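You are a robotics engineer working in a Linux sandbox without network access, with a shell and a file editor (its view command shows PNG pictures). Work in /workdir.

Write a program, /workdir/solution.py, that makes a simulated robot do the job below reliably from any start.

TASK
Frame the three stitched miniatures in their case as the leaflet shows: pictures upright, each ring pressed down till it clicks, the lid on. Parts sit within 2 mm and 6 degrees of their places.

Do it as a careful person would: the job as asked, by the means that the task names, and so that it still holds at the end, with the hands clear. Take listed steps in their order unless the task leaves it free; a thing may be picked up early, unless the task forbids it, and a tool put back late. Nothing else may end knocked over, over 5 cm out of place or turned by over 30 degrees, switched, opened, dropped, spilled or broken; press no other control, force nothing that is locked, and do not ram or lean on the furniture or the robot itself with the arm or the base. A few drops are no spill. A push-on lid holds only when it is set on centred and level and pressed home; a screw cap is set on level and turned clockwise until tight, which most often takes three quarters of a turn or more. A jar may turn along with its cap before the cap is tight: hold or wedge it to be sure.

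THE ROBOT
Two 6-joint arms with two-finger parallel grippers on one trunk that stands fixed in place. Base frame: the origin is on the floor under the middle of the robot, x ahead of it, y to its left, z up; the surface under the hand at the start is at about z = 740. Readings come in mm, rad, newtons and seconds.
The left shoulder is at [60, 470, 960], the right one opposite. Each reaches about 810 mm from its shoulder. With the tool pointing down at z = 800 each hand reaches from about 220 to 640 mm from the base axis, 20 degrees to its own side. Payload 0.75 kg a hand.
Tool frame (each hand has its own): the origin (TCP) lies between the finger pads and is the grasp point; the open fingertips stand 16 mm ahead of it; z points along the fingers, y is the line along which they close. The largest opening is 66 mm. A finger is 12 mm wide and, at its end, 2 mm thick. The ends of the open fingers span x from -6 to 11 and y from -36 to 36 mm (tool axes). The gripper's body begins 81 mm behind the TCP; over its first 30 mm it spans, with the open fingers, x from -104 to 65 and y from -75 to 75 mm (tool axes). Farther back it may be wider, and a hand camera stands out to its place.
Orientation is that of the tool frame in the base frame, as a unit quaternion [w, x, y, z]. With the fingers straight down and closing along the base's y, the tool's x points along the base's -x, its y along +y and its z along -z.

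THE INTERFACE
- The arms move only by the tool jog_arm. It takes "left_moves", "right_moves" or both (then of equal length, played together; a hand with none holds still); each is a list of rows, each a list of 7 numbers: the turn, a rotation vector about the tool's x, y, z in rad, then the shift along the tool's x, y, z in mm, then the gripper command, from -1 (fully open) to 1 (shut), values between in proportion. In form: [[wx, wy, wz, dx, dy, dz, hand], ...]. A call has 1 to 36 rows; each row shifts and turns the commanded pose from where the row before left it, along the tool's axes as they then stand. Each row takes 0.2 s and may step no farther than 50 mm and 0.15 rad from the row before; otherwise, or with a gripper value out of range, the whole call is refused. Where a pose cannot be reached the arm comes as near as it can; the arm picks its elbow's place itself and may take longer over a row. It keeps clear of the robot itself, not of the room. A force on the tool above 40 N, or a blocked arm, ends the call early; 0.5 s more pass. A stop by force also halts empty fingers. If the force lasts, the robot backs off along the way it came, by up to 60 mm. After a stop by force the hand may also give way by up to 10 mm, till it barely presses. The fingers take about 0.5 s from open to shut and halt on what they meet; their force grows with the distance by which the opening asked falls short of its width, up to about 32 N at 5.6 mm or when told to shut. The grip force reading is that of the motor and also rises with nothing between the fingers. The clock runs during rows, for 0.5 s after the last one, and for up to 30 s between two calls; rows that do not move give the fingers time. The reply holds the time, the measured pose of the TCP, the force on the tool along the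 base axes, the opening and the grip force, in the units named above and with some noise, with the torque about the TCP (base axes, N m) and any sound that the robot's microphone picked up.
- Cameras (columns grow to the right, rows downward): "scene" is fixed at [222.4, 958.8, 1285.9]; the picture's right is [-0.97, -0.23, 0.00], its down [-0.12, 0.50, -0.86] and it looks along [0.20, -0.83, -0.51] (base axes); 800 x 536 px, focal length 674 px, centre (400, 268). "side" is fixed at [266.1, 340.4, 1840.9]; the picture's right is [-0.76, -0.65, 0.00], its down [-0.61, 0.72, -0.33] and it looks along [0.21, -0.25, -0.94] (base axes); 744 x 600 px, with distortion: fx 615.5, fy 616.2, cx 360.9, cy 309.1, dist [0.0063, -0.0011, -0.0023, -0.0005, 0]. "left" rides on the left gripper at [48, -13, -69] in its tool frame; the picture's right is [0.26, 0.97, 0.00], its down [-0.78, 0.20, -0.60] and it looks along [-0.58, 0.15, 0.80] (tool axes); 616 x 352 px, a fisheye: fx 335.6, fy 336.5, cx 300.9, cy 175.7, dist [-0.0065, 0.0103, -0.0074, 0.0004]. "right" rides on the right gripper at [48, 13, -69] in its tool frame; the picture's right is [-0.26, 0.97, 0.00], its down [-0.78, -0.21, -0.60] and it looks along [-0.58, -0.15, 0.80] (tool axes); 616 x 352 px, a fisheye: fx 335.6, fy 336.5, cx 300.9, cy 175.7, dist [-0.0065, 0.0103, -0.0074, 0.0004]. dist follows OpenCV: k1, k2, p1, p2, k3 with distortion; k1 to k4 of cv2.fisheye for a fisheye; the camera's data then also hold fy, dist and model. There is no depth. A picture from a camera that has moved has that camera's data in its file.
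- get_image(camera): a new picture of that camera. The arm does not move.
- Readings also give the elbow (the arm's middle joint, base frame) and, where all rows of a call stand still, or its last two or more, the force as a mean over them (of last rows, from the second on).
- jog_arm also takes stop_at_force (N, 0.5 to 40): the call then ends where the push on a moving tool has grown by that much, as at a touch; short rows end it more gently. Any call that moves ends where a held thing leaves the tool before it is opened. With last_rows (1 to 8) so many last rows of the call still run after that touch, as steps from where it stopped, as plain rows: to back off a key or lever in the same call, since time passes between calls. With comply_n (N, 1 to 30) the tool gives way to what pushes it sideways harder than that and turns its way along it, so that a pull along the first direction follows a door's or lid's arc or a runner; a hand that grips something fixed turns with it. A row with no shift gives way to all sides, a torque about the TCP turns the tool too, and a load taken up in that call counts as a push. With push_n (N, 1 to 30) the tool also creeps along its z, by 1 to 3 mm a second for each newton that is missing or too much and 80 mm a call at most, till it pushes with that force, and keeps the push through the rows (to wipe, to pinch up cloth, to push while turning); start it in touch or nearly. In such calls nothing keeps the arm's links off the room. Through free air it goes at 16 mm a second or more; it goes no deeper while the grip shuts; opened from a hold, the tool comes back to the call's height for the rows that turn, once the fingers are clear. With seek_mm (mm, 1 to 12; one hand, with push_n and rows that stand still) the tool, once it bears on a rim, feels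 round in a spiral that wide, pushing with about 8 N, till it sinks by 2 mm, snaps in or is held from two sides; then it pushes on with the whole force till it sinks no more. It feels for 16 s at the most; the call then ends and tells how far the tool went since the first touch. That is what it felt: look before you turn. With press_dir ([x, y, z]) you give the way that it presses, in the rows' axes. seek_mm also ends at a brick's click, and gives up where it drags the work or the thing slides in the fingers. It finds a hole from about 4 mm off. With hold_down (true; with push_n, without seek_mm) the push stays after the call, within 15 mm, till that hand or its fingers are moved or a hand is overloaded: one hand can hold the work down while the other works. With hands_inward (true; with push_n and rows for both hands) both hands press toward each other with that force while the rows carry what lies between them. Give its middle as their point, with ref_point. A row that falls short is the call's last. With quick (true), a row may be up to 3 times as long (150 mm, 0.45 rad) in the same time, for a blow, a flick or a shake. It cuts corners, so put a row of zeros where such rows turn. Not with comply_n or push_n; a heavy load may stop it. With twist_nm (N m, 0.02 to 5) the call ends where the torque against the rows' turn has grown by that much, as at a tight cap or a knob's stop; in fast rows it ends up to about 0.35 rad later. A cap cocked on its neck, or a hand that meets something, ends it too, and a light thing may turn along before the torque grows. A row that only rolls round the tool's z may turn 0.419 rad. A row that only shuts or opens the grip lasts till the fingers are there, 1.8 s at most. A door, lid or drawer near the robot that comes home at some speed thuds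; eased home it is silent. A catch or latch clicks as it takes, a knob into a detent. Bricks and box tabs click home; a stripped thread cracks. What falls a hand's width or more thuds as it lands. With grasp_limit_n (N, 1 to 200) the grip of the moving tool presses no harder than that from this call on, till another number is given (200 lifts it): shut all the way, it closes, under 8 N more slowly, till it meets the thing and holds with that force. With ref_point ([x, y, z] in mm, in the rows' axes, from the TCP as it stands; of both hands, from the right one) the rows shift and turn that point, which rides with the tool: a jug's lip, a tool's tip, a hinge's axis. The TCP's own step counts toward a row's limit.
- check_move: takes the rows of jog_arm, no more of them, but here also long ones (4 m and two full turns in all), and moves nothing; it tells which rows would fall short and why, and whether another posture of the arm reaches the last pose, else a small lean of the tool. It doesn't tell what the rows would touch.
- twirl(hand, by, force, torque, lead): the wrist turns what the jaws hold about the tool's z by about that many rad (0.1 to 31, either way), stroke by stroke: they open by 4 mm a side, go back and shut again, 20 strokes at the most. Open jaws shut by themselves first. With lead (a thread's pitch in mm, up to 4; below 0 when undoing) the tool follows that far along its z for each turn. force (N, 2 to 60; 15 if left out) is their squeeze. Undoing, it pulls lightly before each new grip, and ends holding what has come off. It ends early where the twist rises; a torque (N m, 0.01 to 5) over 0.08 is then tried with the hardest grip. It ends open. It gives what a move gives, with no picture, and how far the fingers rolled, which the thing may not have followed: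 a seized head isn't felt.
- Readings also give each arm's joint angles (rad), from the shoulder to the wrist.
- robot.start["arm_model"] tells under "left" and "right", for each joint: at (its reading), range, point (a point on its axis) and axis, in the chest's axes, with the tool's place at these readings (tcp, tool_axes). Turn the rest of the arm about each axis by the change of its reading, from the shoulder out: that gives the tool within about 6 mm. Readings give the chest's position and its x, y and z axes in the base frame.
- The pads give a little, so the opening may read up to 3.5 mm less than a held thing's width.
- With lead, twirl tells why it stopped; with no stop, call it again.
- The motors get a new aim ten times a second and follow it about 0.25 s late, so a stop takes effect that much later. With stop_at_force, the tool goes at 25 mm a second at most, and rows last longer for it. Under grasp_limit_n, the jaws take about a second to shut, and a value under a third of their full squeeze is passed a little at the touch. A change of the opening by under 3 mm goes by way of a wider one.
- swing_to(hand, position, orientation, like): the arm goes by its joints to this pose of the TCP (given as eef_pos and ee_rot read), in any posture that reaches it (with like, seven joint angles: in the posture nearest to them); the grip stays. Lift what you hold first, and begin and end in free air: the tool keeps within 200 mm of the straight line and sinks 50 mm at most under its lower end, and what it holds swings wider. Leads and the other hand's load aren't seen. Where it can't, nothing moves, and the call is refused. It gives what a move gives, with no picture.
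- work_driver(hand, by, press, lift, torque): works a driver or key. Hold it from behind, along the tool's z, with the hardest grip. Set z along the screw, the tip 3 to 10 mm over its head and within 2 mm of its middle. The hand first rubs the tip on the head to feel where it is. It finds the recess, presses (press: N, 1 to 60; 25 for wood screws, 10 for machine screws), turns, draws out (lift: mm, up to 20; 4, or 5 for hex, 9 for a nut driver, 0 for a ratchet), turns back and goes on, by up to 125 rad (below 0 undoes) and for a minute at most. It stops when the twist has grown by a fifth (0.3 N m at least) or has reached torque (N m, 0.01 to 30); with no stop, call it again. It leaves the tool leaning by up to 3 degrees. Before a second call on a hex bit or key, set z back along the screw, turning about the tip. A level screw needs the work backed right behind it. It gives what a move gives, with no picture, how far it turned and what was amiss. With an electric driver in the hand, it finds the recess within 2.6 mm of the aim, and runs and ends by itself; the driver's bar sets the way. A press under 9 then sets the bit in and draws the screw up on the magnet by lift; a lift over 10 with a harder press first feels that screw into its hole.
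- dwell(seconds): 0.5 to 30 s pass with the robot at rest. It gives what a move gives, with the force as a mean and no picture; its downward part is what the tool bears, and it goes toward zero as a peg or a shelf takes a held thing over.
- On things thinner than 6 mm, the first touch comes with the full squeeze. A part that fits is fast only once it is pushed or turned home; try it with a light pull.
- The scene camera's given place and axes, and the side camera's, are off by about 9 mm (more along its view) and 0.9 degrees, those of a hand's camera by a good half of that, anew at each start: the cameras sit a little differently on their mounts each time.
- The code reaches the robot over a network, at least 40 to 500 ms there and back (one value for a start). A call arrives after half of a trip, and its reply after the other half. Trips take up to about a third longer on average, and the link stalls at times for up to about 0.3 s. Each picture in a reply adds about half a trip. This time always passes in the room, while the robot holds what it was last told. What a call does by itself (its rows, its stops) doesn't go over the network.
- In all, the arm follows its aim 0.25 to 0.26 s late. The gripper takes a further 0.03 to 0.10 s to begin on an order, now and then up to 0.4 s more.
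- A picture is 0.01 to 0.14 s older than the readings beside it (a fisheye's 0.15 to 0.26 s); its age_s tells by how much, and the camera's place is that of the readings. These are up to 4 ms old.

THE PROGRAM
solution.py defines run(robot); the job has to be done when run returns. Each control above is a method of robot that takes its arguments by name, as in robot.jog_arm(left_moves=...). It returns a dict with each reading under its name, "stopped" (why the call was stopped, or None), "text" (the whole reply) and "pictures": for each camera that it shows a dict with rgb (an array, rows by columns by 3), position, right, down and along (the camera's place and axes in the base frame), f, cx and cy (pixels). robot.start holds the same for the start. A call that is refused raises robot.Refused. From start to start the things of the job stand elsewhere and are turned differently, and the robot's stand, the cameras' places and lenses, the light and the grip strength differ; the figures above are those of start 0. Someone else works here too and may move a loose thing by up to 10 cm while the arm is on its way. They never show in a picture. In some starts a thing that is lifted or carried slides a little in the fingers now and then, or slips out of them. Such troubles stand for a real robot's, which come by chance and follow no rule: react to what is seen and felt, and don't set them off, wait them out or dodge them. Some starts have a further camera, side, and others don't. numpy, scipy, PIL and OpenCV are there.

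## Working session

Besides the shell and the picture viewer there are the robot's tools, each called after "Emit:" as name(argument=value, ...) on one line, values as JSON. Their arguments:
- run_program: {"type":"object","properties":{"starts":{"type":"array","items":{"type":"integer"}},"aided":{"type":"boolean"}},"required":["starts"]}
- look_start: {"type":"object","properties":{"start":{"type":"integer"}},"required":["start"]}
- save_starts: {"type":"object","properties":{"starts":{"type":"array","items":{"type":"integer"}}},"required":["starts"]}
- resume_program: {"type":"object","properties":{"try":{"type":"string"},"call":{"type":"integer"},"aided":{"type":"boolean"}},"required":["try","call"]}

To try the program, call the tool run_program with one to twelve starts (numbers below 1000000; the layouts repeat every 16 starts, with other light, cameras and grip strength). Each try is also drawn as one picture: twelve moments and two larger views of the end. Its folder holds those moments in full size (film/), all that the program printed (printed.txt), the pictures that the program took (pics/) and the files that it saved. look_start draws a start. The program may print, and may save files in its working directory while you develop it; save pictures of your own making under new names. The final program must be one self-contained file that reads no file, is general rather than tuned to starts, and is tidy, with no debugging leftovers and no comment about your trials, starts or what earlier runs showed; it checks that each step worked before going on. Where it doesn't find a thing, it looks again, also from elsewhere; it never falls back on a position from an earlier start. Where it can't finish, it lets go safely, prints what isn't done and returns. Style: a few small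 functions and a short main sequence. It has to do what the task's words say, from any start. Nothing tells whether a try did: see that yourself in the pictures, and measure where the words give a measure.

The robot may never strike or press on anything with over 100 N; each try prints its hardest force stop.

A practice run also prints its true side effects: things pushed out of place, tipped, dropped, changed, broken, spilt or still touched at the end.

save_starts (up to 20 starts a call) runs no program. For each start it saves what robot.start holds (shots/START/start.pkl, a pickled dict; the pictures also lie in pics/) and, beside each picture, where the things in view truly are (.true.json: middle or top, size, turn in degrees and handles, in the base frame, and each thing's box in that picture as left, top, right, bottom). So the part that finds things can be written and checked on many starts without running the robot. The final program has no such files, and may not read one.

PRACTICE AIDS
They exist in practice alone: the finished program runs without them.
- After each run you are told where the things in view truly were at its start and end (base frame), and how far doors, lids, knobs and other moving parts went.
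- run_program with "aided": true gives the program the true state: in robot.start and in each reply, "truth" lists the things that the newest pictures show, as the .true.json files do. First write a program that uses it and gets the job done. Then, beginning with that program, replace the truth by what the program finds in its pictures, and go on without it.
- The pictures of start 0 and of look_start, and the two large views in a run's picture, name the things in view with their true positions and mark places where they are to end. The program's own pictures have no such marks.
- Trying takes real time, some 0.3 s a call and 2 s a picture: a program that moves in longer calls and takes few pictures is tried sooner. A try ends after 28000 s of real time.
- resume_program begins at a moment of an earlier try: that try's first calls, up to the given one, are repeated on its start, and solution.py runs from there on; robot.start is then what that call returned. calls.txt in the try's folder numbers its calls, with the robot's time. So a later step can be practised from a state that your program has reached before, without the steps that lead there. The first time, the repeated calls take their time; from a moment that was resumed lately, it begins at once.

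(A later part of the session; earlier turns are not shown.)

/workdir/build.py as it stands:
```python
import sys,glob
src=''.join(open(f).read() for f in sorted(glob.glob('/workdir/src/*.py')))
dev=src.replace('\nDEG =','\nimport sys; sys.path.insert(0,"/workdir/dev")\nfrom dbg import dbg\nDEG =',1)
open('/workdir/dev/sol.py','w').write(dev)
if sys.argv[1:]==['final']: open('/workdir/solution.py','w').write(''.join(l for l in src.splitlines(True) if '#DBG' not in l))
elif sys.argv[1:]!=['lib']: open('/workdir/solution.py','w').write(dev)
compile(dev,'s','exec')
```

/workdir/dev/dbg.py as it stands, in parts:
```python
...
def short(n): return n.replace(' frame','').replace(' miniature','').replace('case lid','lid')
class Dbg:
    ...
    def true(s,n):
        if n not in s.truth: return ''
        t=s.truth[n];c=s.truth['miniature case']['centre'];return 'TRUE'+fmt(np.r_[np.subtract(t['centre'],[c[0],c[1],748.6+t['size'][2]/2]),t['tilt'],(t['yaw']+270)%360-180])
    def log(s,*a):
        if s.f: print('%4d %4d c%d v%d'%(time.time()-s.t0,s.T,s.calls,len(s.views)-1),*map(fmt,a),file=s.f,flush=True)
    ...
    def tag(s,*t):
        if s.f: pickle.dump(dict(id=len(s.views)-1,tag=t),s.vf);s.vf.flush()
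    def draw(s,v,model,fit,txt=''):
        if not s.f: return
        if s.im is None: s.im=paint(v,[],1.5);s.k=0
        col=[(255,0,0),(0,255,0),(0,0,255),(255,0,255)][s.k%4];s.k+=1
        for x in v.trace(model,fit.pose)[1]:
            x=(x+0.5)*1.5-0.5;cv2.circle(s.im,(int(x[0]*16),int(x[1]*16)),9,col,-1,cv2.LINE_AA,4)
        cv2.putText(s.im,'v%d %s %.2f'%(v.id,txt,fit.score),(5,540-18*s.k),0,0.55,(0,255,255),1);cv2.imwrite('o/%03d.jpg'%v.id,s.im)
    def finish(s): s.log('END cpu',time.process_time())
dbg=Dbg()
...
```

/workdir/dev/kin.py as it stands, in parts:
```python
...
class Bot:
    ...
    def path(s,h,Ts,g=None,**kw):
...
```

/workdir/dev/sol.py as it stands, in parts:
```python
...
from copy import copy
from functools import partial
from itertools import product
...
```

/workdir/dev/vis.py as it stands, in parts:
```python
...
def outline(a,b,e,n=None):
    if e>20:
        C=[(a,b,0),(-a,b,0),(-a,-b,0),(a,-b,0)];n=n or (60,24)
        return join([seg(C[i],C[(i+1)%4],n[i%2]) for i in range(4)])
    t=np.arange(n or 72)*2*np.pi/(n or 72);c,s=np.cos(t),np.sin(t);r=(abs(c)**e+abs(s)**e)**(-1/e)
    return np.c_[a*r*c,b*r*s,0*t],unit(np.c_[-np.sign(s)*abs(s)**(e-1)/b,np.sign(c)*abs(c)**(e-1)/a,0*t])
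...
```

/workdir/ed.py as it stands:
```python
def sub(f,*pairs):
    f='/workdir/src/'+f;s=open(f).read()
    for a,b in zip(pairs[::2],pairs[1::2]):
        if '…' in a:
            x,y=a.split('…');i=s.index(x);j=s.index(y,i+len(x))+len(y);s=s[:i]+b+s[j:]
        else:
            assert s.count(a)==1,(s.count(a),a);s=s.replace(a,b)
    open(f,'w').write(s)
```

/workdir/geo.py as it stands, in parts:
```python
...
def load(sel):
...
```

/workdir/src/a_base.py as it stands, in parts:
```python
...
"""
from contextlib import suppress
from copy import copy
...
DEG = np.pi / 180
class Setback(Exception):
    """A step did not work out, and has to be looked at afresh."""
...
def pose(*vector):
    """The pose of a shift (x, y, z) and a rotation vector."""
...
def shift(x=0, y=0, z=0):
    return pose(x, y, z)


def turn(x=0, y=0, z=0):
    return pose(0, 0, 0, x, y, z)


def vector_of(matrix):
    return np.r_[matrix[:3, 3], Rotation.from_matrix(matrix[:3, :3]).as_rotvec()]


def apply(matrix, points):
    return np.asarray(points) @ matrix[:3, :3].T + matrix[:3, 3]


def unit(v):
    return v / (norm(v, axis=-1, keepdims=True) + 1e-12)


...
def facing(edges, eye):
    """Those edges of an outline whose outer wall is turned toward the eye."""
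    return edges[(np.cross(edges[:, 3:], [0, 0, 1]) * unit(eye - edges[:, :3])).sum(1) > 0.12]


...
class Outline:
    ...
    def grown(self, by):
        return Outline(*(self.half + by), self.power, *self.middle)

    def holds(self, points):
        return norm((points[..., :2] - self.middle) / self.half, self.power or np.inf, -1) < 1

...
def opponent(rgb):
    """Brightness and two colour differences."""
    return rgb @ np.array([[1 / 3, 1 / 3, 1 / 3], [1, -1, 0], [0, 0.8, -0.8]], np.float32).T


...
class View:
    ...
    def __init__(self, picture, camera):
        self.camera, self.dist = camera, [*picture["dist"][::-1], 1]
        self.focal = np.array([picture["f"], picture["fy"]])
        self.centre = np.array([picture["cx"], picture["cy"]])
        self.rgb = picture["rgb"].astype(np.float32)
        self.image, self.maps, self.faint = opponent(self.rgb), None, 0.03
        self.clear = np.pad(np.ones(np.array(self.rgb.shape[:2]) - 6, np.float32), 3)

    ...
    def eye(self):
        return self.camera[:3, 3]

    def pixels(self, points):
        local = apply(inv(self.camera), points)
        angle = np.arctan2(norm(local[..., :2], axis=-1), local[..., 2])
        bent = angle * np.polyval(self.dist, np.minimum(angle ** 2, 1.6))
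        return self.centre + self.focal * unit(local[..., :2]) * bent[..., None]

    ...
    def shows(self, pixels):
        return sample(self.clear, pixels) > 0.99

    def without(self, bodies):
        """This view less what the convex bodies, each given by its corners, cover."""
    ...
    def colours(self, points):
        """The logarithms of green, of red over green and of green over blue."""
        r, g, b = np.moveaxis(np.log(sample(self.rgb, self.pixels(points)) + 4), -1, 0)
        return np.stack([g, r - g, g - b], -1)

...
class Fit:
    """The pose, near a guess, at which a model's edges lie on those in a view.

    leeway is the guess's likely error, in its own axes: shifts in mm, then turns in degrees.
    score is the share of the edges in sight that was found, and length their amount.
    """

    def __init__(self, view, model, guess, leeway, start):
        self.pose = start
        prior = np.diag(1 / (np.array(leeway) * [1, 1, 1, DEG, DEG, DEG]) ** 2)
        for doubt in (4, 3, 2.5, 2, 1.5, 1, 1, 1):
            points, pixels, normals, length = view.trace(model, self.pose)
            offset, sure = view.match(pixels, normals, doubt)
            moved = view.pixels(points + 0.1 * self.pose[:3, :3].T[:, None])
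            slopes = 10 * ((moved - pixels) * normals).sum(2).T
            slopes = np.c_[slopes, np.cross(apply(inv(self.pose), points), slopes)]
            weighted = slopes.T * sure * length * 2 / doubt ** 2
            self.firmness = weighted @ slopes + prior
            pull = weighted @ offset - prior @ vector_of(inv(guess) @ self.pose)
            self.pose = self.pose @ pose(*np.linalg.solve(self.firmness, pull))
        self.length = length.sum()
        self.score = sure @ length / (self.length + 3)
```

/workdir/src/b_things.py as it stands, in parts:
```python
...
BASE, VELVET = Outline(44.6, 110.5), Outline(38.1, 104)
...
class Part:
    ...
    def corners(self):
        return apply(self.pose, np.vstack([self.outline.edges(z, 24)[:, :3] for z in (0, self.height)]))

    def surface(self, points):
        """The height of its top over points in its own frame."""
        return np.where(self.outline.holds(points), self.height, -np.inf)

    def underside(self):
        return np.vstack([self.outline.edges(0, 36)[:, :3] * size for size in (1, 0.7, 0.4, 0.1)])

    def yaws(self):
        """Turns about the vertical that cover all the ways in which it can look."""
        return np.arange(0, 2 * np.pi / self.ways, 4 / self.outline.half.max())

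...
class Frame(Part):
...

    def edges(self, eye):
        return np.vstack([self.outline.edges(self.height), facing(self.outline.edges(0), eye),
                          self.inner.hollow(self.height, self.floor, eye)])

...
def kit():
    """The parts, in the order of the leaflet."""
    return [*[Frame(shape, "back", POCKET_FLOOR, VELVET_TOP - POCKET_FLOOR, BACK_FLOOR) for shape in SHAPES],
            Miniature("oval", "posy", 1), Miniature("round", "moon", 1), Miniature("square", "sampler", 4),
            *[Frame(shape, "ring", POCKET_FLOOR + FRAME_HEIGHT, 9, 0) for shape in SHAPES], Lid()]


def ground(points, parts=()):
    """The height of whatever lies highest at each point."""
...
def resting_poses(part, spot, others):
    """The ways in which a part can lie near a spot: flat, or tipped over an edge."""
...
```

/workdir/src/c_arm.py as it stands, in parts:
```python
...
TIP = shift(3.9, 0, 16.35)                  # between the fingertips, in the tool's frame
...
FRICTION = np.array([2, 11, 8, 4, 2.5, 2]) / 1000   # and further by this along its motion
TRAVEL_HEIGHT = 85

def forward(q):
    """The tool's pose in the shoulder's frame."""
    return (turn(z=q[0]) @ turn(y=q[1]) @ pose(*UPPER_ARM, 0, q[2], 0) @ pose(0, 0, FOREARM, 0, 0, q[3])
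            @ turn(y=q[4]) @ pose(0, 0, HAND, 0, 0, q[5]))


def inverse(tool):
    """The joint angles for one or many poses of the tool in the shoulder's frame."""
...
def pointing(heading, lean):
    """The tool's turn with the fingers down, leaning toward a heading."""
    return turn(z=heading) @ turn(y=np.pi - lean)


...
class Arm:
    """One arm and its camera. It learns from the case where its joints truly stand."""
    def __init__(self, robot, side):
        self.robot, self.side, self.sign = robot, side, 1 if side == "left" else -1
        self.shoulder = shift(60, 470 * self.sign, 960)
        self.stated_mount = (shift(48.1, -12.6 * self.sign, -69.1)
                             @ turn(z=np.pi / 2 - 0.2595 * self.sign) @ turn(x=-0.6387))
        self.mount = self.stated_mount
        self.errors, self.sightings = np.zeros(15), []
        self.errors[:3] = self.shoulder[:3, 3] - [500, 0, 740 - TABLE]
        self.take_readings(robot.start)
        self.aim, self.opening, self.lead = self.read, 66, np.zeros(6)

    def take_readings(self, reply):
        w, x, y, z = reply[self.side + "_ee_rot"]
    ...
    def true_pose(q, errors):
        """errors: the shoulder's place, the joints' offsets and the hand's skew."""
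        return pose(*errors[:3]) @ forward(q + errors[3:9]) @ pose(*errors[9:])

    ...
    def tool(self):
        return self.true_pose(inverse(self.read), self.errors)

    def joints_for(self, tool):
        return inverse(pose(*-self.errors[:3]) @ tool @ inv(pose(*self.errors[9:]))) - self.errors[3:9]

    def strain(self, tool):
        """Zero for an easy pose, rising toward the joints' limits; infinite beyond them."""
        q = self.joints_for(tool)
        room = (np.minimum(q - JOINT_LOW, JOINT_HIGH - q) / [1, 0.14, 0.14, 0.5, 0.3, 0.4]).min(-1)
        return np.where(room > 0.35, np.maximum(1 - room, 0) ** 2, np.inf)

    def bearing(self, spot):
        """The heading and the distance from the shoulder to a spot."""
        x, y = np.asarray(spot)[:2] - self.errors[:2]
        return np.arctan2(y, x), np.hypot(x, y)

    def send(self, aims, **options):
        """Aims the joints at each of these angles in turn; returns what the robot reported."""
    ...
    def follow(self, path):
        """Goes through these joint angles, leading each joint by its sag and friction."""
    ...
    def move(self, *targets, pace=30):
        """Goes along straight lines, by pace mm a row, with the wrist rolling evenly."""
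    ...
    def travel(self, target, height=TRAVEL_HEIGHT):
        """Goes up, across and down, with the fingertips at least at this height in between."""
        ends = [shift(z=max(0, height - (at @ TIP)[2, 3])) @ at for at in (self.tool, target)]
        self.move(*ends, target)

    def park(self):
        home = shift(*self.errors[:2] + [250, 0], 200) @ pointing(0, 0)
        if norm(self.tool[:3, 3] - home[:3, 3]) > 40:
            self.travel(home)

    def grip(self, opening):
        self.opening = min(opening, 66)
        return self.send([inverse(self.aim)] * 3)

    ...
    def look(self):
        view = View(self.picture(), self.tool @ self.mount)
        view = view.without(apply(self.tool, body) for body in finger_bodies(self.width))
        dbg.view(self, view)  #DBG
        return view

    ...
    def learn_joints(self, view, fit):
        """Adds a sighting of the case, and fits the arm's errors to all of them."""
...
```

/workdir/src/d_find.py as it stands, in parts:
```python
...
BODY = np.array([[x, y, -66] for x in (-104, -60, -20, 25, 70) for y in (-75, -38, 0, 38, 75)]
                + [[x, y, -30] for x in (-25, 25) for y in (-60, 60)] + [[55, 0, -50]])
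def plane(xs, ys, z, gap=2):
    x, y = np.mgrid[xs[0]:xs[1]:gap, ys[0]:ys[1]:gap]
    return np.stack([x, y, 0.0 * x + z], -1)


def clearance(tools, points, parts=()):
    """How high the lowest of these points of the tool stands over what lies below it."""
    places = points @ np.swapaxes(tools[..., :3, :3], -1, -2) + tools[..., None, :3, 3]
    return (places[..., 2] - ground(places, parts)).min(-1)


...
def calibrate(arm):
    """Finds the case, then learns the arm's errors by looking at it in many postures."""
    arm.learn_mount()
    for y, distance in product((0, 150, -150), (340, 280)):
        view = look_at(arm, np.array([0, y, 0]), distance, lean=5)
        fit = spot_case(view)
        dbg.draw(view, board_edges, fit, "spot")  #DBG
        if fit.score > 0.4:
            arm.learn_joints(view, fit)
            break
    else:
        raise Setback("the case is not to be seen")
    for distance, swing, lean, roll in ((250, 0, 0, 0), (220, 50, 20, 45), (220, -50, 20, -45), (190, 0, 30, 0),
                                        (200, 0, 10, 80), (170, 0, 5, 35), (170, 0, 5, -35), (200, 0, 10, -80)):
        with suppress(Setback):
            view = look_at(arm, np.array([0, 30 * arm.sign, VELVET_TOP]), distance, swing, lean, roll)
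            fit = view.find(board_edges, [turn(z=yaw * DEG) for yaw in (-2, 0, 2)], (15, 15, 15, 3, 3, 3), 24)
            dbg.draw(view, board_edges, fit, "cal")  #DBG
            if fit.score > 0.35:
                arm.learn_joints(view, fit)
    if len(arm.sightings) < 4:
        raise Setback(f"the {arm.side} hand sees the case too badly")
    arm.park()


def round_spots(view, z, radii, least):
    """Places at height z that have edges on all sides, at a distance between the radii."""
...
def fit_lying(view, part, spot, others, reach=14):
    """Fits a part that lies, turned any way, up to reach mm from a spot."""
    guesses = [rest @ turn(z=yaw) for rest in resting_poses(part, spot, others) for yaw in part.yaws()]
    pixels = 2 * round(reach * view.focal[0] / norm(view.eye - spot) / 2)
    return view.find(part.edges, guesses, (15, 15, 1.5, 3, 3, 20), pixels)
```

```bash
cd /workdir && python3 - <<'E'
from ed import *
sub('a_base.py','''        self.score = sure @ length / (self.length + 3)
''','''        stray = vector_of(inv(guess) @ self.pose)
        self.score = sure @ length / (self.length + 3) - 0.004 * stray @ prior @ stray
''',"score is the share of the edges in sight that was found, and length their amount.","score is the share of the edges in sight that was found, less a little for straying.",
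"self.image, self.maps, self.faint = opponent(self.rgb), None, 0.03","self.image, self.maps, self.faint, self.white = opponent(self.rgb), None, 0.03, 0",
"np.stack([g, r - g, g - b], -1)","np.stack([g, r - g, g - b], -1) - self.white")
sub('b_things.py','''    def surface(self, points):
        return np.where(self.inner''','''    def colour_fits(self, view, at):
        rim = np.median(view.colours(apply(at, self.inner.grown(2.3).edges(self.height)[:, :3])), 0)
        walls = np.vstack([facing(self.outline.edges(4), apply(inv(at), view.eye)),
                           facing(self.inner.edges(6) * [1, 1, 1, -1, -1, -1], apply(inv(at), view.eye))])
        wall = np.median(view.colours(apply(at, walls[:, :3])), 0) if len(walls) else rim
        self.col = np.r_[rim, wall] * 10  #DBG
        return rim[1] - rim[2] < 0.45 and (max(rim[2], wall[2] - 0.1) > 0.45) == (self.kind == "ring")

    def surface(self, points):
        return np.where(self.inner''',
'''    def underside(self):''','''    def colour_fits(self, view, at):
        return np.median(view.colours(apply(at, self.outline.grown(-3).edges(self.height)[:, :3])) @ [0, 1, -1]) < 0.45

    def underside(self):''',
'''    def edges(self, eye):
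        return np.vstack([self.outline.edges(self.height), facing(self.outline.edges(0), eye),''','''    def edges(self, eye):
        return np.vstack([self.outline.edges(self.height), facing(self.outline.edges(0), eye),''',
'''    def yaws(self):''','''    def upper_edges(self, eye):
        """The edges that still show when it has sunk into its home."""
        edges = self.edges(eye)
        return edges[edges[:, 2] > 0]

    def yaws(self):''')
sub('c_arm.py','TRAVEL_HEIGHT = 85','''RUN_UP = np.array([5, -12, -15, -14, 15, 10]) / 1000
TRAVEL_HEIGHT = 85''',
'''self.read, 66, np.zeros(6)
''','''self.read, 66, np.zeros(6)
        self.trim, self.mat_colour = np.zeros(6), 0
''',
'''        view = view.without(apply''','''        view.white = self.mat_colour
        view = view.without(apply''',
'''    def park(self):''','''    def settle(self, target, close_enough):
        """Comes to the target from the same side again and again, till it stops close enough."""
        goal = self.joints_for(target)
        for _ in range(8):
            self.follow([goal + self.trim + share * RUN_UP for share in (0.5, 1, 1, 0.5, 0)])
            self.trim = np.clip(self.trim + 0.6 * (goal - inverse(self.read)), -0.02, 0.02)
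            if close_enough(self.tool):
                break
        dbg.log("  settle", _ + 1, (self.tool - target)[:3, 3], self.trim * 1000)  #DBG

    def park(self):''')
sub('d_find.py','''            arm.learn_joints(view, fit)
            break''','''            arm.learn_joints(view, fit)
            mat = apply(fit.pose, plane((-110, 190), (-300, 300), 0, 10))
            arm.mat_colour = np.median(view.colours(mat[view.shows(view.pixels(mat))]), 0)
            break''')
E
cat >> src/d_find.py <<'E'
class Bench:
    """The arms, and what is known of the parts."""

    def __init__(self, robot):
        self.arms, self.parts = [Arm(robot, "left"), Arm(robot, "right")], kit()

    def others(self, part=None):
        return [other for other in self.parts if other is not part and other.pose is not None]

    def use(self, arm):
        for other in self.arms:
            if other is not arm:
                other.park()
        return arm

    def nearest_arm(self, spot):
        return min(self.arms, key=lambda arm: arm.bearing(spot)[1])

    def look_at(self, spot, distance, **stance):
        return look_at(self.use(self.nearest_arm(spot)), np.asarray(spot), distance, **stance)

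    def identify(self, view, spot, parts):
        """The parts that may lie at a spot, with their fits; the likeliest comes first."""
        below = [other for other in self.others() if other.done or other not in parts]
        fits = [(fit_lying(view, part, spot, below), part) for part in parts]
        fits = [(fit, part) for fit, part in fits if fit.score > 0.42 and part.colour_fits(view, fit.pose)]
        fits.sort(key=lambda pair: -pair[0].score)
        dbg.log("identify", spot, *[f"{p.name} {f.score:.2f}" for f, p in fits[:3]], *[x for f, p in fits[:1] for x in (f.pose, dbg.true(p.name), getattr(p, "col", ""))])  #DBG
        [dbg.draw(view, p.edges, f, p.name) for f, p in fits[:1]]  #DBG
        return fits

    def examine(self, spot, parts):
        """Looks at a spot from close by, and notes which part lies there."""
        view = self.look_at(spot, 230 if parts[0].kind == "lid" else 175, lean=4)
        for fit, part in self.identify(view, spot, parts)[:1]:
            if fit.score > 0.52:
                part.pose = fit.pose

    def loose(self, lid):
        return [part for part in self.parts if not part.done and (part.kind == "lid") == lid]

    def take_stock(self, view):
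        """Notes the parts that a view shows, looking closer where it leaves a doubt."""
        for z, radii, parts in ((44, (6, 12), self.loose(True)), (6, (17, 31), self.loose(False))):
            for spot in round_spots(view, z, radii, 0.88):
                known = [other.pose[:3, 3] + [0, 0, 6] for other in self.others()]
                sight = unit(spot - view.eye)
                if all(part.pose is not None for part in parts) or any(
                        norm(np.cross(place - view.eye, sight)) < 27 for place in known):
                    continue
                fits = self.identify(view, spot, parts)
                if fits and fits[0][0].score > max([0.5] + [fit.score for fit, _ in fits[1:]]) + 0.1:
                    fits[0][1].pose = fits[0][0].pose
                elif fits and fits[0][0].score > 0.48:
                    self.examine(spot, parts)

    def search(self, wanted, near):
        """Looks over the board and the table, outward from a spot, till the parts are found."""
        spots = sorted(product((-150, 0, 140), range(-440, 441, 176), [0]), key=lambda s: norm(np.subtract(s, near)))
        for (distance, swing), spot in product(((270, 0), (210, 30)), spots):
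            if all(part.pose is not None for part in wanted):
                return
            with suppress(Setback):
                view = self.look_at(spot, distance, swing=swing, lean=-6)
                dbg.tag("survey")  #DBG
                self.take_stock(view)

    def find(self, part):
        """Makes sure where a part lies now."""
        last, part.pose = part.pose, None
        spot = np.zeros(3) if last is None else apply(last, [0, 0, 6])
        if last is not None:
            self.examine(spot, self.loose(part.kind == "lid"))
        if part.pose is None:
            self.search([part], spot)
        if part.pose is None:
            raise Setback("it is not to be seen")


E
cat > src/e_plan.py <<'E'
# ---------------------------------------------------------------- choosing a grip

def grips(part):
    """The tool's poses, in a part's frame, for pinching its sides, and how awkward each is."""
    is_round = part.handle.power == 2 and np.ptp(part.handle.half) == 0
    choices = np.array(list(product(range(0, 360, 15 if is_round else 90), range(-20, 51, 5)))) * DEG
    poses = [shift(z=part.pinch + 3.6 * abs(np.sin(lean))) @ pointing(heading, lean) @ inv(TIP)
             for heading, lean in choices]
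    return np.array(poses), (choices[:, 1] / np.where(choices[:, 1] < 0, 0.25, 0.5)) ** 2


def span(part, grip):
    """A part's width between the fingers."""
    return 2 * norm(part.handle.half * unit(grip[..., :2, 1]), axis=-1)


def trouble(arm, part, at, held, others):
    """How hard it is to hold a part at a pose with each of the grips."""
    tools = at @ held
    cost = arm.strain(tools)
    for width in np.unique(span(part, held).round()):
        some = np.isfinite(cost) & (span(part, held).round() == width)
        fingers = np.array([[x, side * (width / 2 + out), z] for x in (-2, 10) for side in (-1, 1)
                            for out, z in ((3, 16.4), (9, 16.4), (13, 8), (20, -8))])
        cost[some] += np.maximum(0.5 - clearance(tools[some], fingers, others), 0)
        cost[some] += 0.5 * np.maximum(8 - clearance(tools[some], BODY, others), 0)
    return cost


Plan = namedtuple("Plan", "cost arm grip goal")


def best_plan(bench, part, start, goals):
    """The arm and the grip that take a part from start to one of the goals most easily."""
    (held, awkward), others, plans = grips(part), bench.others(part), [Plan(np.inf, None, None, None)]
    for arm in bench.arms:
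        taking = awkward + trouble(arm, part, start, held, others)
        can = np.isfinite(taking)
        for goal in goals if can.any() else ():
            fiddly = awkward[can] if BASE.holds(goal[:3, 3]) else 0
            cost = taking[can] + trouble(arm, part, goal, held[can], others) + fiddly
            plans.append(Plan(cost.min(), arm, held[can][cost.argmin()], goal))
    return min(plans, key=lambda plan: plan.cost)


def turned(at, ways):
    return [at @ turn(z=2 * np.pi * k / ways) for k in range(ways)]


def stopovers(bench, part):
    """Free, level poses in which a part can be put down on its way; the handiest come first."""
    start, home, poses = part.pose[:3, 3], part.home[:3, 3], []
    room = np.vstack([part.underside(), part.outline.grown(9).edges(0, 36)[:, :3]])

    def detour(spot):
        stretch = max(bench.nearest_arm(end).bearing(spot)[1] for end in (start, home))
        return 4 * max(stretch, 560) + norm(start[:2] - spot) + norm(home[:2] - spot)
    for spot in sorted(product((-185, -165, -87, -40), range(-440, 441, 40)), key=detour):
        for at in turned(shift(*spot), 8):
            heights = ground(apply(at, room), bench.others(part))
            if np.ptp(heights) == 0 and heights[0] <= 0:
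                poses.append(shift(z=heights[0]) @ at)
        if len(poses) >= 32:
            break
    return poses


def choose_plan(bench, part):
    """Straight to its home if one grip serves; else to a stopover, for another grip or hand."""
    homes = turned(part.home, min(part.ways, 12))
    plans = [best_plan(bench, part, part.pose, homes)]
    for rank, stop in enumerate(stopovers(bench, part) if plans[0].cost > 1.5 else ()):
        first = best_plan(bench, part, part.pose, [stop])
        if first.cost + 1.2 < min(plan.cost for plan in plans):
            onward = best_plan(bench, part, stop, homes).cost
            plans.append(first._replace(cost=first.cost + onward + 1.2 + 0.01 * rank))
    plan = min(plans, key=lambda plan: plan.cost)
    if plan.cost > 15:
        raise Setback("no hand can get at it")
    dbg.log("PLAN", part.name, plan.arm.side, plan.cost, plans[0].cost, "lean", np.degrees(np.arcsin(-plan.grip[2, 0])), plan.goal)  #DBG
    return plan


E
cat > src/f_work.py <<'E'
# ---------------------------------------------------------------- handling a part

SHOULDER = np.eye(6)[1]


def sight(arm, view, part, expected, reach=8, model=None):
    """Fits a part that is near its expected pose, close to the hand."""
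    pivots = [arm.tool @ TIP @ turn(y=a * DEG) @ inv(arm.tool @ TIP) for a in (0, -5, 5)]
    fit = view.find(model or part.edges, [pivot @ expected for pivot in pivots], (5, 5, 3, 4, 4, 6), reach)
    dbg.draw(view, model or part.edges, fit, part.name)  #DBG
    dbg.tag("sight", part.name, expected, fit.pose, fit.score)  #DBG
    dbg.sc = fit.score  #DBG
    if fit.score < 0.45:
        raise Setback("it is not where it should be")
    part.pose = fit.pose
    return fit.pose


def pick(plan, part):
    """Takes hold of a part, checking its place in the fingers before they close."""
    arm, width = plan.arm, span(part, plan.grip)
    arm.opening, arm.trim = min(width + 13 if width > 30 else 40, 66), np.zeros(6)
    arm.travel(part.pose @ plan.grip @ shift(z=-32))
    sight(arm, arm.look(), part, part.pose, 24)
    dbg.log("pre", dbg.sc, part.pose, dbg.true(part.name))  #DBG
    for _ in range(4):
        target = part.pose @ plan.grip

        def close_enough(tool, slack=1):
            return all(abs((inv(part.pose) @ tool @ TIP - plan.grip @ TIP)[:3, 3]) < slack * np.array([1.3, 1.3, 0.6]))
        arm.settle(target, close_enough)
        sight(arm, arm.look(), part, part.pose)
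        dbg.log("at", dbg.sc, part.pose, (inv(part.pose) @ arm.tool @ TIP - plan.grip @ TIP)[:3, 3])  #DBG
        if close_enough(arm.tool, 1.5):
            break
    else:
        raise Setback("the fingers do not get round it")
    arm.grip(0)
    held = inv(arm.tool) @ part.pose
    dbg.log("width", arm.width, width, dbg.r[arm.side + "_gripper_force"])  #DBG
    if abs(arm.width + 1.5 - width) > 5:
        raise Setback("the fingers missed it")
    arm.move(shift(z=15) @ arm.tool, pace=8)
    sight(arm, arm.look(), part, arm.tool @ held, 16)
    dbg.log("held", dbg.sc, plan.grip @ inv(arm.tool) @ part.pose, arm.width)  #DBG


def carry(bench, arm, part, goal):
    """Takes a held part to a pose, no higher than what lies on the way demands."""
    held = inv(arm.tool) @ part.pose
    reach = norm(part.outline.half) + 5
    way = np.linspace(part.pose[:3, 3], goal[:3, 3], 40)[:, None, None] + plane((-reach, reach), (-reach, reach), 0, 8)
    height = ground(way, bench.others(part)).max() + 14
    ends = [shift(z=max(0, height - at[2, 3])) @ at for at in (part.pose, goal)]
    arm.move(*[at @ inv(held) for at in (*ends, goal)], pace=20)
    part.pose = arm.tool @ held


def measure(bench, arm, part, expected, model=None):
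    """Where a part is in the case as one picture shows both, and where that shows the case."""
    view = arm.look()
    sight(arm, view, part, expected, 12, model)
    near = [other for other in bench.others() if other is part or other.done]
    case = view.without(other.corners() for other in near if other.kind != "lid")
    fit = case.find(case_edges, [np.eye(4)], (2, 2, 2, 0.5, 0.5, 0.5), 6)
    dbg.draw(case, case_edges, fit, "case")  #DBG
    dbg.log("  measure", dbg.sc, inv(fit.pose) @ part.pose, "case", fit.score, fit.pose, dbg.true(part.name))  #DBG
    return inv(fit.pose) @ part.pose, fit.pose


def line_up(bench, arm, part, entry):
    """Holds a part just over its home, so that lowering the shoulder alone takes it in."""
    arm.trim = np.zeros(6)
    for attempt in range(6):
        case = measure(bench, arm, part, part.pose)[1]
        held, goal = inv(arm.tool) @ part.pose, case @ entry
        entering = arm.joints_for(goal @ inv(held))
        hover = arm.true_pose(entering - 0.006 * SHOULDER, arm.errors)
        fall = (hover @ held - goal)[:3, 3]

        def close_enough(tool):
            miss = (tool @ held - goal)[:3, 3]
            return norm(miss - fall * miss[2] / fall[2]) < 0.45 and miss[2] < 7
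        miss = (part.pose - goal)[:3, 3]  #DBG
        dbg.log("hover", miss - fall * miss[2] / fall[2], miss[2])  #DBG
        if close_enough(arm.tool):
            break
        arm.settle(hover, close_enough)
        part.pose = arm.tool @ held
    return held, case


def seat(bench, plan, part):
    arm = plan.arm
    entry = shift(z=part.depth) @ plan.goal
    carry(bench, arm, part, shift(z=12) @ entry)
    held, case = line_up(bench, arm, part, entry)
    aim = inverse(arm.aim)
    down = (part.pose[2, 3] - entry[2, 3] + 3) / 600
    rest = arm.joints_for(shift(z=-2) @ plan.goal @ inv(held)) - arm.joints_for(entry @ inv(held))
    arm.send([aim + SHOULDER * down * s for s in (0.33, 0.66, 1)] + [aim + SHOULDER * down + rest * s for s in (0.5, 1, 1)])
    dbg.log("down", arm.tool @ held, np.array(dbg.r[arm.side + "_force"]))  #DBG
    measure(bench, arm, part, arm.tool @ held, part.upper_edges)
    aim = inverse(arm.aim)
    arm.send([aim + np.array([0, 0, 0, np.cos(k), np.sin(k), 0.5 * np.sin(1.7 * k)]) * min(0.01 + 0.001 * k, 0.004 * (24 - k)) for k in range(25)])
    dbg.log("wiggled", arm.tool @ held, np.array(dbg.r[arm.side + "_force"]))  #DBG
    measure(bench, arm, part, arm.tool @ held, part.upper_edges)
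    if part.kind == "ring":
        for force in (5, 12, 20, 28):
            text = arm.send([inverse(arm.aim)] * 6, push_n=force, press_dir=(-arm.tool[2, :3]).tolist())
            dbg.log("pressed", force, arm.tool @ held, np.array(dbg.r[arm.side + "_force"]))  #DBG
            arm.aim = arm.read
            if "click" in text:
                break
    arm.grip(arm.width + 12)
    arm.move(shift(z=8) @ arm.tool, shift(z=8) @ arm.tool @ shift(z=-22), pace=8)
    arm.grip(66)
    dbg.log("released")  #DBG
    part.pose = measure(bench, arm, part, plan.goal, part.upper_edges)[0]
    part.done = True


def set_down(bench, arm, part, goal):
    carry(bench, arm, part, shift(z=10) @ goal)
    held = inv(arm.tool) @ sight(arm, arm.look(), part, part.pose, 16)
    arm.move(shift(z=-3) @ goal @ inv(held), pace=4)
    part.pose = goal
    arm.grip(arm.width + 12)
    arm.move(shift(z=30) @ arm.tool, pace=10)
    arm.opening = 66


def put_in(bench, part):
    for _ in range(3):
        try:
            bench.find(part)
            plan = choose_plan(bench, part)
            bench.use(plan.arm)
            pick(plan, part)
            if BASE.holds(plan.goal[:3, 3]):
                return seat(bench, plan, part)
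            set_down(bench, plan.arm, part, plan.goal)
        except Setback as why:
            dbg.log("SETBACK", why)  #DBG
            for arm in bench.arms:
                arm.grip(66)


E
cat > src/z_main.py <<'E'
def run(robot):
    dbg.start(robot, globals())  #DBG
    bench = Bench(robot)
    for arm in bench.arms:
        arm.park()
    for arm in bench.arms:
        calibrate(arm)
    bench.search(bench.parts, (0, -5000, 0))
    for part in bench.parts:
        put_in(bench, part)
    for arm in bench.arms:
        arm.park()
    dbg.finish()  #DBG
E
sed -i 's/^from contextlib/from collections import namedtuple\nfrom contextlib/' src/a_base.py; python3 build.py; cp hdr.py tplan.py; cat >> tplan.py <<'E'
import json,os
for s in map(int,sys.argv[1:]):
    T={short(t['name']):t for f in('scene','side','left','right') if os.path.exists(f'shots/{s}/pics/000_{f}.true.json') for t in json.load(open(f'shots/{s}/pics/000_{f}.true.json'))['things']}
    class R: start=pickle.load(open(f'shots/{s}/start.pkl','rb'))
    b=Bench(R);c=np.array(T['miniature case']['centre']);o=[];t0=time.time()
    for a in b.arms: a.errors[:2]=a.shoulder[:2,3]-c[:2]
    for p in b.parts:
        t=T[p.name];p.pose=resting_poses(p,np.array(t['centre'])-c,[])[0]@turn(z=(t['yaw']+90)*DEG)
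    for p in b.parts:
        w=p.name[:2]+p.kind[0]+':'
        for k in range(4):
            try: pl=choose_plan(b,p)
            except Setback: w+='XXX';break
            w+='%s%d(%.1f)'%(pl.arm.side[0].upper(),np.degrees(np.arcsin(-pl.grip[2,0])).round(),pl.cost);p.pose=pl.goal
            if BASE.holds(pl.goal[:3,3]): break
            w+='@%d,%d>'%tuple(pl.goal[:2,3])
        p.pose=p.home;p.done=True;o.append(w)
    print(s,*o,'%.0fs'%(time.time()-t0))
a=b.arms[0];q=a.joints_for(shift(-20,150,30)@pointing(-.5,.2));print((forward(q+RUN_UP)-forward(q))[:3,3],q)
E
python3 tplan.py $(seq 0 15)
```

```text
0 ovb:L0(2.1) rob:L15(3.3) sqb:L20(3.9) pom:L0(0.0) mom:L10(0.4) sam:L20(1.0) ovr:R0(1.6)@-165,-80>L0(0.2) ror:R30(2.8)@-165,-80>L0(0.2) sqr:L20(1.0) lil:R0(1.6)@-185,-80>L0(0.2) 25s
1 ovb:L25(4.7) rob:L10(3.9)@-185,80>R0(2.4) sqb:L25(4.6)@-185,40>R0(2.2) pom:L25(1.7) mom:L0(1.7)@-185,80>R5(0.3) sam:L5(1.7)@-185,80>R0(0.2) ovr:R25(1.6) ror:R0(0.1) sqr:R0(0.1) lil:R0(0.0) 37s
2 ovb:L25(4.9)@-185,120>R-5(2.8) rob:L0(3.7)@-185,120>R0(2.3) sqb:R0(2.2) pom:R10(1.7)@-87,40>R10(0.3) mom:L0(1.6)@-87,120>R0(0.1) sam:R0(0.0) ovr:R10(0.3) ror:R0(0.0) sqr:R5(0.1) lil:R0(0.0) 27s
3 ovb:L25(4.1)@-87,80>L0(2.1) rob:L0(2.2) sqb:L20(3.9) pom:L0(0.0) mom:L0(0.0) sam:L20(1.0) ovr:L5(0.3) ror:L35(5.3)@-87,120>L0(0.0) sqr:L20(1.0) lil:R0(1.6)@-185,-80>L0(0.2) 13s
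4 ovb:L0(2.1) rob:L15(3.3) sqb:L0(4.5)@-165,-40>R10(3.1) pom:L0(0.0) mom:L10(0.3) sam:L10(2.0)@-87,-40>R10(0.5) ovr:R0(1.6)@-165,-40>L0(0.2) ror:R25(1.6) sqr:R10(0.5) lil:R20(1.3) 13s
5 ovb:L5(2.5) rob:L10(2.8) sqb:L0(4.5)@-87,0>R10(3.0) pom:L35(3.2)@-87,40>L0(0.1) mom:L10(0.3) sam:L10(2.0)@-87,-40>R10(0.5) ovr:XXX ror:R25(1.6) sqr:R10(0.5) lil:R20(1.2) 16s
6 ovb:L30(5.2)@-40,160>L-5(2.7) rob:L20(4.0) sqb:L5(3.8)@-185,40>R0(2.3) pom:L10(0.3) mom:L20(1.3) sam:R0(0.3) ovr:R0(1.8)@-165,0>L10(0.4) ror:R10(0.6) sqr:R0(0.0) lil:R10(0.5) 21s
7 ovb:L-5(2.7) rob:L20(4.0) sqb:L5(3.7)@-165,40>R0(2.3) pom:L10(0.3) mom:L20(1.0) sam:L25(2.3)@-165,0>R0(0.2) ovr:L10(0.5) ror:R10(0.6) sqr:R0(0.0) lil:R20(1.4) 17s
8 ovb:L0(2.1) rob:L30(4.8)@-87,40>L0(2.1) sqb:L20(3.9) pom:L0(0.0) mom:L0(0.0) sam:L20(1.0) ovr:R0(1.5)@-87,-80>L0(0.1) ror:R25(2.3)@-185,-80>L0(0.2) sqr:L20(1.1) lil:R10(1.8)@-185,-80>L0(0.2) 41s
9 ovb:L0(2.1) rob:L10(2.8) sqb:L5(4.8)@-185,0>R10(3.1) pom:L0(0.0) mom:L10(0.4) sam:R30(2.5) ovr:L10(0.5) ror:R25(1.6) sqr:L25(2.9)@-87,-40>R10(0.5) lil:R20(1.2) 25s
10 ovb:L-5(2.7) rob:L20(4.0) sqb:L0(3.6)@-165,40>R0(2.3) pom:L10(0.4) mom:L25(1.8) sam:L25(2.3)@-165,40>R0(0.2) ovr:R0(1.8)@-165,0>L10(0.4) ror:R10(0.6) sqr:R0(0.1) lil:R10(0.5) 19s
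11 ovb:L20(4.6)@-185,200>R10(2.9) rob:L0(3.6)@-185,200>R0(2.2) sqb:L0(3.6)@-185,200>R0(2.2) pom:XXX mom:L30(2.5)@-185,160>R0(0.1) sam:R0(0.0) ovr:R10(0.2) ror:R0(0.0) sqr:R0(0.1) lil:R0(0.0) 24s
12 ovb:L-5(2.7) rob:L30(5.5) sqb:L0(3.6)@-165,40>R0(2.3) pom:L10(0.3) mom:L5(2.2)@-165,40>R15(0.7) sam:L10(1.8)@-165,40>R0(0.2) ovr:R0(1.8)@-165,0>L10(0.4) ror:R40(10.6)@-40,-160>R10(0.6) sqr:R0(0.1) lil:R10(0.5) 20s
13 ovb:L-5(2.7) rob:L20(4.0) sqb:L0(3.6)@-165,40>R0(2.3) pom:XXX mom:L20(1.0) sam:L0(1.6)@-165,40>R0(0.2) ovr:R0(1.8)@-165,0>L10(0.4) ror:R25(1.6) sqr:R5(0.3) lil:R10(0.5) 17s
14 ovb:R25(4.9)@-40,-160>R-5(2.6) rob:L5(3.7)@-185,160>R0(2.3) sqb:L5(3.7)@-185,160>R0(2.3) pom:R10(0.3) mom:L45(4.3)@-185,160>R0(0.3) sam:L0(1.7)@-185,160>R0(0.3) ovr:R10(0.3) ror:R0(0.0) sqr:R10(0.5) lil:R0(0.1) 26s
15 ovb:L30(5.9) rob:L0(3.8)@-165,80>R0(2.4) sqb:L0(3.6)@-165,80>R0(2.2) pom:L25(1.6) mom:L25(2.2)@-87,80>R5(0.2) sam:L0(1.6)@-87,80>R5(0.2) ovr:R20(1.3) ror:R35(3.2)@-87,0>R5(0.1) sqr:R0(0.1) lil:R0(0.0) 32s
[ 3.4  -2.2  10.83] [-0.77  0.86  1.17  0.07  0.91 -0.3 ]
```

```bash
cd /workdir && python3 - <<'E'
from ed import *
sub('e_plan.py','def grips(part):…key=lambda plan: plan.cost)\n','''Plan = namedtuple("Plan", "cost arm grip goal")


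@cache
def grips(part):
    """The tool's poses, in a part's frame, for pinching its sides, and how awkward each is."""
    heading, lean = np.array(list(product(range(0, 360, 15), range(-20, 51, 5)))).T * DEG
    poses = [shift(z=part.pinch + 3.6 * abs(np.sin(b))) @ pointing(a, b) @ inv(TIP) for a, b in zip(heading, lean)]
    is_round = part.handle.power == 2 and np.ptp(part.handle.half) == 0
    askew = 0 if is_round else 4 * np.sqrt(abs(np.sin(2 * heading)))
    return np.array(poses), (lean / np.where(lean < 0, 0.25, 0.5)) ** 2 + askew


def span(part, grip):
    """A part's width between the fingers."""
    return 2 / norm(unit(grip[:2, 1]) / part.handle.half, part.handle.power)


def crowding(tools, width, others):
    """By how much the open hand, in these poses, lacks room."""
    fingers = np.array([[x, side * (width / 2 + out), z] for x in (-2, 10) for side in (-1, 1)
                        for out, z in ((3, 16.4), (9, 16.4), (13, 8), (20, -8))])
    return sum(np.maximum(0.5 - clearance(tools, fingers, others), 0)
               + np.maximum(8 - clearance(tools, BODY, others), 0) / 2)


def best_plan(bench, part, start, goals, limit=20):
    """The arm and the grip that take a part from start to one of the goals most easily."""
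    (held, awkward), plans = grips(part), []
    for arm in bench.arms:
        taking = awkward * (2 if BASE.holds(goals[0][:3, 3]) else 1) + arm.strain(start @ held)
        can = taking < limit
        for goal in goals if can.any() else ():
            costs = taking[can] + arm.strain(goal @ held[can])
            plans += [Plan(cost, arm, grip, goal) for cost, grip in zip(costs, held[can])]
    best = Plan(np.inf, None, None, None)
    for plan in sorted(plans, key=lambda plan: plan.cost)[:600]:
        if plan.cost >= min(best.cost, limit):
            break
        tools = np.array([start, shift(z=2.5) @ plan.goal]) @ plan.grip
        cost = plan.cost + crowding(tools, span(part, plan.grip), bench.others(part))
        best = min(best, plan._replace(cost=cost), key=lambda plan: plan.cost)
    return best
''',
'''    plans = [best_plan(bench, part, part.pose, homes)]…plan = min(plans, key=lambda plan: plan.cost)
''','''    plan = best_plan(bench, part, part.pose, homes)
    for rank, stop in enumerate(stopovers(bench, part) if plan.cost > 1.5 else ()):
        toll = 1.2 + 0.01 * rank
        first = best_plan(bench, part, part.pose, [stop], plan.cost - toll)
        cost = toll + first.cost + best_plan(bench, part, stop, homes, plan.cost - toll - first.cost).cost
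        plan = min(plan, first._replace(cost=cost), key=lambda plan: plan.cost)
''',' plans[0].cost,','','best = Plan(np.inf, None, None, None)','best = Plan(99, None, None, None)')
E
python3 build.py; python3 tplan.py 5 11 13 14
```

```text
Traceback (most recent call last):
  File "/workdir/tplan.py", line 2, in <module>
    import sol as S
  File "/workdir/dev/sol.py", line 824, in <module>
    @cache
     ^^^^^
NameError: name 'cache' is not defined
```

Emit:
run_program(starts=[0,2], aided=true)

```text
start 0: the program crashed; ended at 0 s after 0 calls; force stops 0; side effects: none; picture: runs/009_start0/film.png
truly, at the start (base frame, mm): oval frame back middle [384.0, 430.0, 753.0], turned -49.0 degrees; posy miniature middle [518.0, 520.0, 746.0], turned -6.0 degrees; square frame back middle [586.0, 344.0, 753.0], turned 0.0 degrees; sampler miniature middle [465.0, 406.0, 755.0], turned 14.0 degrees; round frame back middle [640.0, 207.0, 753.0], turned 107.0 degrees; moon miniature middle [665.0, 320.0, 755.0], turned -108.0 degrees; case lid middle [574.0, -290.0, 773.0], turned -174.0 degrees; oval frame ring middle [391.0, -325.0, 750.0], turned 30.0 degrees; square frame ring middle [392.0, 59.0, 753.0], turned 15.0 degrees; round frame ring middle [666.0, -182.0, 753.0], turned -4.0 degrees; miniature case middle [500.0, 80.0, 758.0], turned -90.0 degrees; teal project board middle [540.0, 80.0, 747.0], turned -90.0 degrees
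truly, at the end (base frame, mm): oval frame back middle [384.0, 430.0, 753.0], turned -49.0 degrees; posy miniature middle [518.0, 520.0, 746.0], turned -6.0 degrees; square frame back middle [586.0, 344.0, 753.0], turned 0.0 degrees; sampler miniature middle [465.0, 406.0, 755.0], turned 14.0 degrees; round frame back middle [640.0, 207.0, 753.0], turned 107.0 degrees; moon miniature middle [665.0, 320.0, 755.0], turned -108.0 degrees; case lid middle [574.0, -290.0, 773.0], turned -174.0 degrees; oval frame ring middle [391.0, -325.0, 750.0], turned 30.0 degrees; square frame ring middle [392.0, 59.0, 753.0], turned 15.0 degrees; round frame ring middle [666.0, -182.0, 753.0], turned -4.0 degrees; miniature case middle [500.0, 80.0, 758.0], turned -90.0 degrees; teal project board middle [540.0, 80.0, 747.0], turned -90.0 degrees
Traceback (most recent call last):
  File "solution.py", line 824, in <module>
    @cache
     ^^^^^
NameError: name 'cache' is not defined

start 2: the program crashed; ended at 0 s after 0 calls; force stops 0; side effects: none; picture: runs/009_start2/film.png
truly, at the start (base frame, mm): oval frame back middle [591.0, 75.0, 753.0], turned 127.0 degrees; posy miniature middle [584.0, -167.0, 755.0], turned 16.0 degrees; square frame back middle [382.0, -10.0, 753.0], turned -3.0 degrees; sampler miniature middle [405.0, -144.0, 755.0], turned 109.0 degrees; round frame back middle [526.0, 293.0, 749.0], turned 43.0 degrees; moon miniature middle [415.0, 155.0, 755.0], turned 68.0 degrees; case lid middle [574.0, -409.0, 773.0], turned 88.0 degrees; oval frame ring middle [430.0, -523.0, 750.0], turned -53.0 degrees; square frame ring middle [369.0, -278.0, 751.0], turned 21.0 degrees; round frame ring middle [475.0, -442.0,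 753.0], turned 9.0 degrees; miniature case middle [500.0, -120.0, 758.0], turned -90.0 degrees; teal project board middle [540.0, -120.0, 747.0], turned -90.0 degrees
truly, at the end (base frame, mm): oval frame back middle [591.0, 75.0, 753.0], turned 127.0 degrees; posy miniature middle [584.0, -167.0, 755.0], turned 16.0 degrees; square frame back middle [382.0, -10.0, 753.0], turned -3.0 degrees; sampler miniature middle [405.0, -144.0, 755.0], turned 109.0 degrees; round frame back middle [526.0, 293.0, 749.0], turned 43.0 degrees; moon miniature middle [415.0, 155.0, 755.0], turned 68.0 degrees; case lid middle [574.0, -409.0, 773.0], turned 88.0 degrees; oval frame ring middle [430.0, -523.0, 750.0], turned -53.0 degrees; square frame ring middle [369.0, -278.0, 751.0], turned 21.0 degrees; round frame ring middle [475.0, -442.0, 753.0], turned 9.0 degrees; miniature case middle [500.0, -120.0, 758.0], turned -90.0 degrees; teal project board middle [540.0, -120.0, 747.0], turned -90.0 degrees
Traceback (most recent call last):
  File "solution.py", line 824, in <module>
    @cache
     ^^^^^
NameError: name 'cache' is not defined
```

```bash
cd /workdir && sed -i 's/import partial/import cache, partial/' src/a_base.py; python3 build.py; wc -l src/*.py; python3 tplan.py 5 11 13 14
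cat > lint.py <<'E'
import ast,builtins,sys
src=open(sys.argv[1] if sys.argv[1:] else '/workdir/dev/sol.py').read();t=ast.parse(src)
st={n.id for n in ast.walk(t) if isinstance(n,ast.Name) and not isinstance(n.ctx,ast.Load)}|{n.name for n in ast.walk(t) if isinstance(n,(ast.FunctionDef,ast.ClassDef,ast.ExceptHandler))}|{n.arg for n in ast.walk(t) if isinstance(n,ast.arg)}|{(n.asname or n.name) for n in ast.walk(t) if isinstance(n,ast.alias)}
ld={n.id for n in ast.walk(t) if isinstance(n,ast.Name) and isinstance(n.ctx,ast.Load)};at={n.attr for n in ast.walk(t) if isinstance(n,ast.Attribute)}
print('undefined',ld-st-set(dir(builtins)),'unused',st-ld-at-{'__init__','run',None})
E
python3 lint.py
```

```text
  266 src/a_base.py
  166 src/b_things.py
  211 src/c_arm.py
  173 src/d_find.py
   84 src/e_plan.py
  148 src/f_work.py
   13 src/z_main.py
 1061 total
5 ovb:L5(0.2) rob:L10(0.3) sqb:L0(2.1)@-87,0>R10(0.6) pom:L35(3.2)@-87,40>L0(0.1) mom:L10(0.3) sam:L10(2.0)@-87,-40>R10(0.5) ovr:R35(11.4)@-185,-40>L0(0.2) ror:R25(1.6) sqr:R10(0.5) lil:R20(1.2) 2s
11 ovb:L20(2.2)@-185,200>R10(0.4) rob:L0(1.5)@-185,200>R0(0.2) sqb:L0(1.5)@-185,200>R0(0.2) pom:R45(12.0)@-87,-40>R10(0.3) mom:L30(2.5)@-185,160>R0(0.1) sam:R0(0.0) ovr:R10(0.2) ror:R0(0.0) sqr:R0(0.1) lil:R0(0.0) 2s
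13 ovb:L10(0.3) rob:L20(1.5) sqb:L0(1.6)@-165,40>R0(0.2) pom:L40(7.2)@-40,160>L10(0.3) mom:L20(1.0) sam:L0(1.6)@-165,40>R0(0.2) ovr:R0(1.8)@-165,0>L10(0.4) ror:R25(1.6) sqr:R5(0.3) lil:R10(0.5) 1s
14 ovb:R25(2.5) rob:L5(1.7)@-185,160>R0(0.3) sqb:L5(1.7)@-185,160>R0(0.3) pom:R10(0.3) mom:L45(4.3)@-185,160>R0(0.3) sam:L0(1.7)@-185,160>R0(0.3) ovr:R10(0.3) ror:R0(0.0) sqr:R10(0.5) lil:R0(0.1) 2s
[ 2.79 -2.   11.46] [-0.83  1.01  0.88  0.07  1.06 -0.36]
undefined set() unused {'attempt', 'nearest_home', 'tilt_of', 'blend'}
```

Emit:
run_program(starts=[2], aided=true)

```text
start 2: the program ran to its end; ended at 1443 s after 738 calls; force stops 4, the hardest at 40 N; side effects: none; picture: runs/010_start2/film.png
truly, at the start (base frame, mm): oval frame back middle [591.0, 75.0, 753.0], turned 127.0 degrees; posy miniature middle [584.0, -167.0, 755.0], turned 16.0 degrees; square frame back middle [382.0, -10.0, 753.0], turned -3.0 degrees; sampler miniature middle [405.0, -144.0, 755.0], turned 109.0 degrees; round frame back middle [526.0, 293.0, 749.0], turned 43.0 degrees; moon miniature middle [415.0, 155.0, 755.0], turned 68.0 degrees; case lid middle [574.0, -409.0, 773.0], turned 88.0 degrees; oval frame ring middle [430.0, -523.0, 750.0], turned -53.0 degrees; square frame ring middle [369.0, -278.0, 751.0], turned 21.0 degrees; round frame ring middle [475.0, -442.0, 753.0], turned 9.0 degrees; miniature case middle [500.0, -120.0, 758.0], turned -90.0 degrees; teal project board middle [540.0, -120.0, 747.0], turned -90.0 degrees
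truly, at the end (base frame, mm): oval frame back middle [503.0, -50.0, 768.0], turned -89.0 degrees; posy miniature middle [503.0, -50.0, 775.0], turned -89.0 degrees; square frame back middle [503.0, -186.0, 768.0], turned -90.0 degrees; sampler miniature middle [503.0, -185.0, 775.0], turned 90.0 degrees; round frame back middle [503.0, -118.0, 768.0], turned 15.0 degrees; moon miniature middle [503.0, -118.0, 775.0], turned -88.0 degrees; case lid middle [578.0, -408.0, 773.0], turned 88.0 degrees; oval frame ring middle [503.0, -50.0, 776.0], turned -90.0 degrees; square frame ring middle [503.0, -186.0, 776.0], turned 0.0 degrees; round frame ring middle [503.0, -118.0, 776.0], turned 6.0 degrees; miniature case middle [503.0, -118.0, 758.0], turned -90.0 degrees
```

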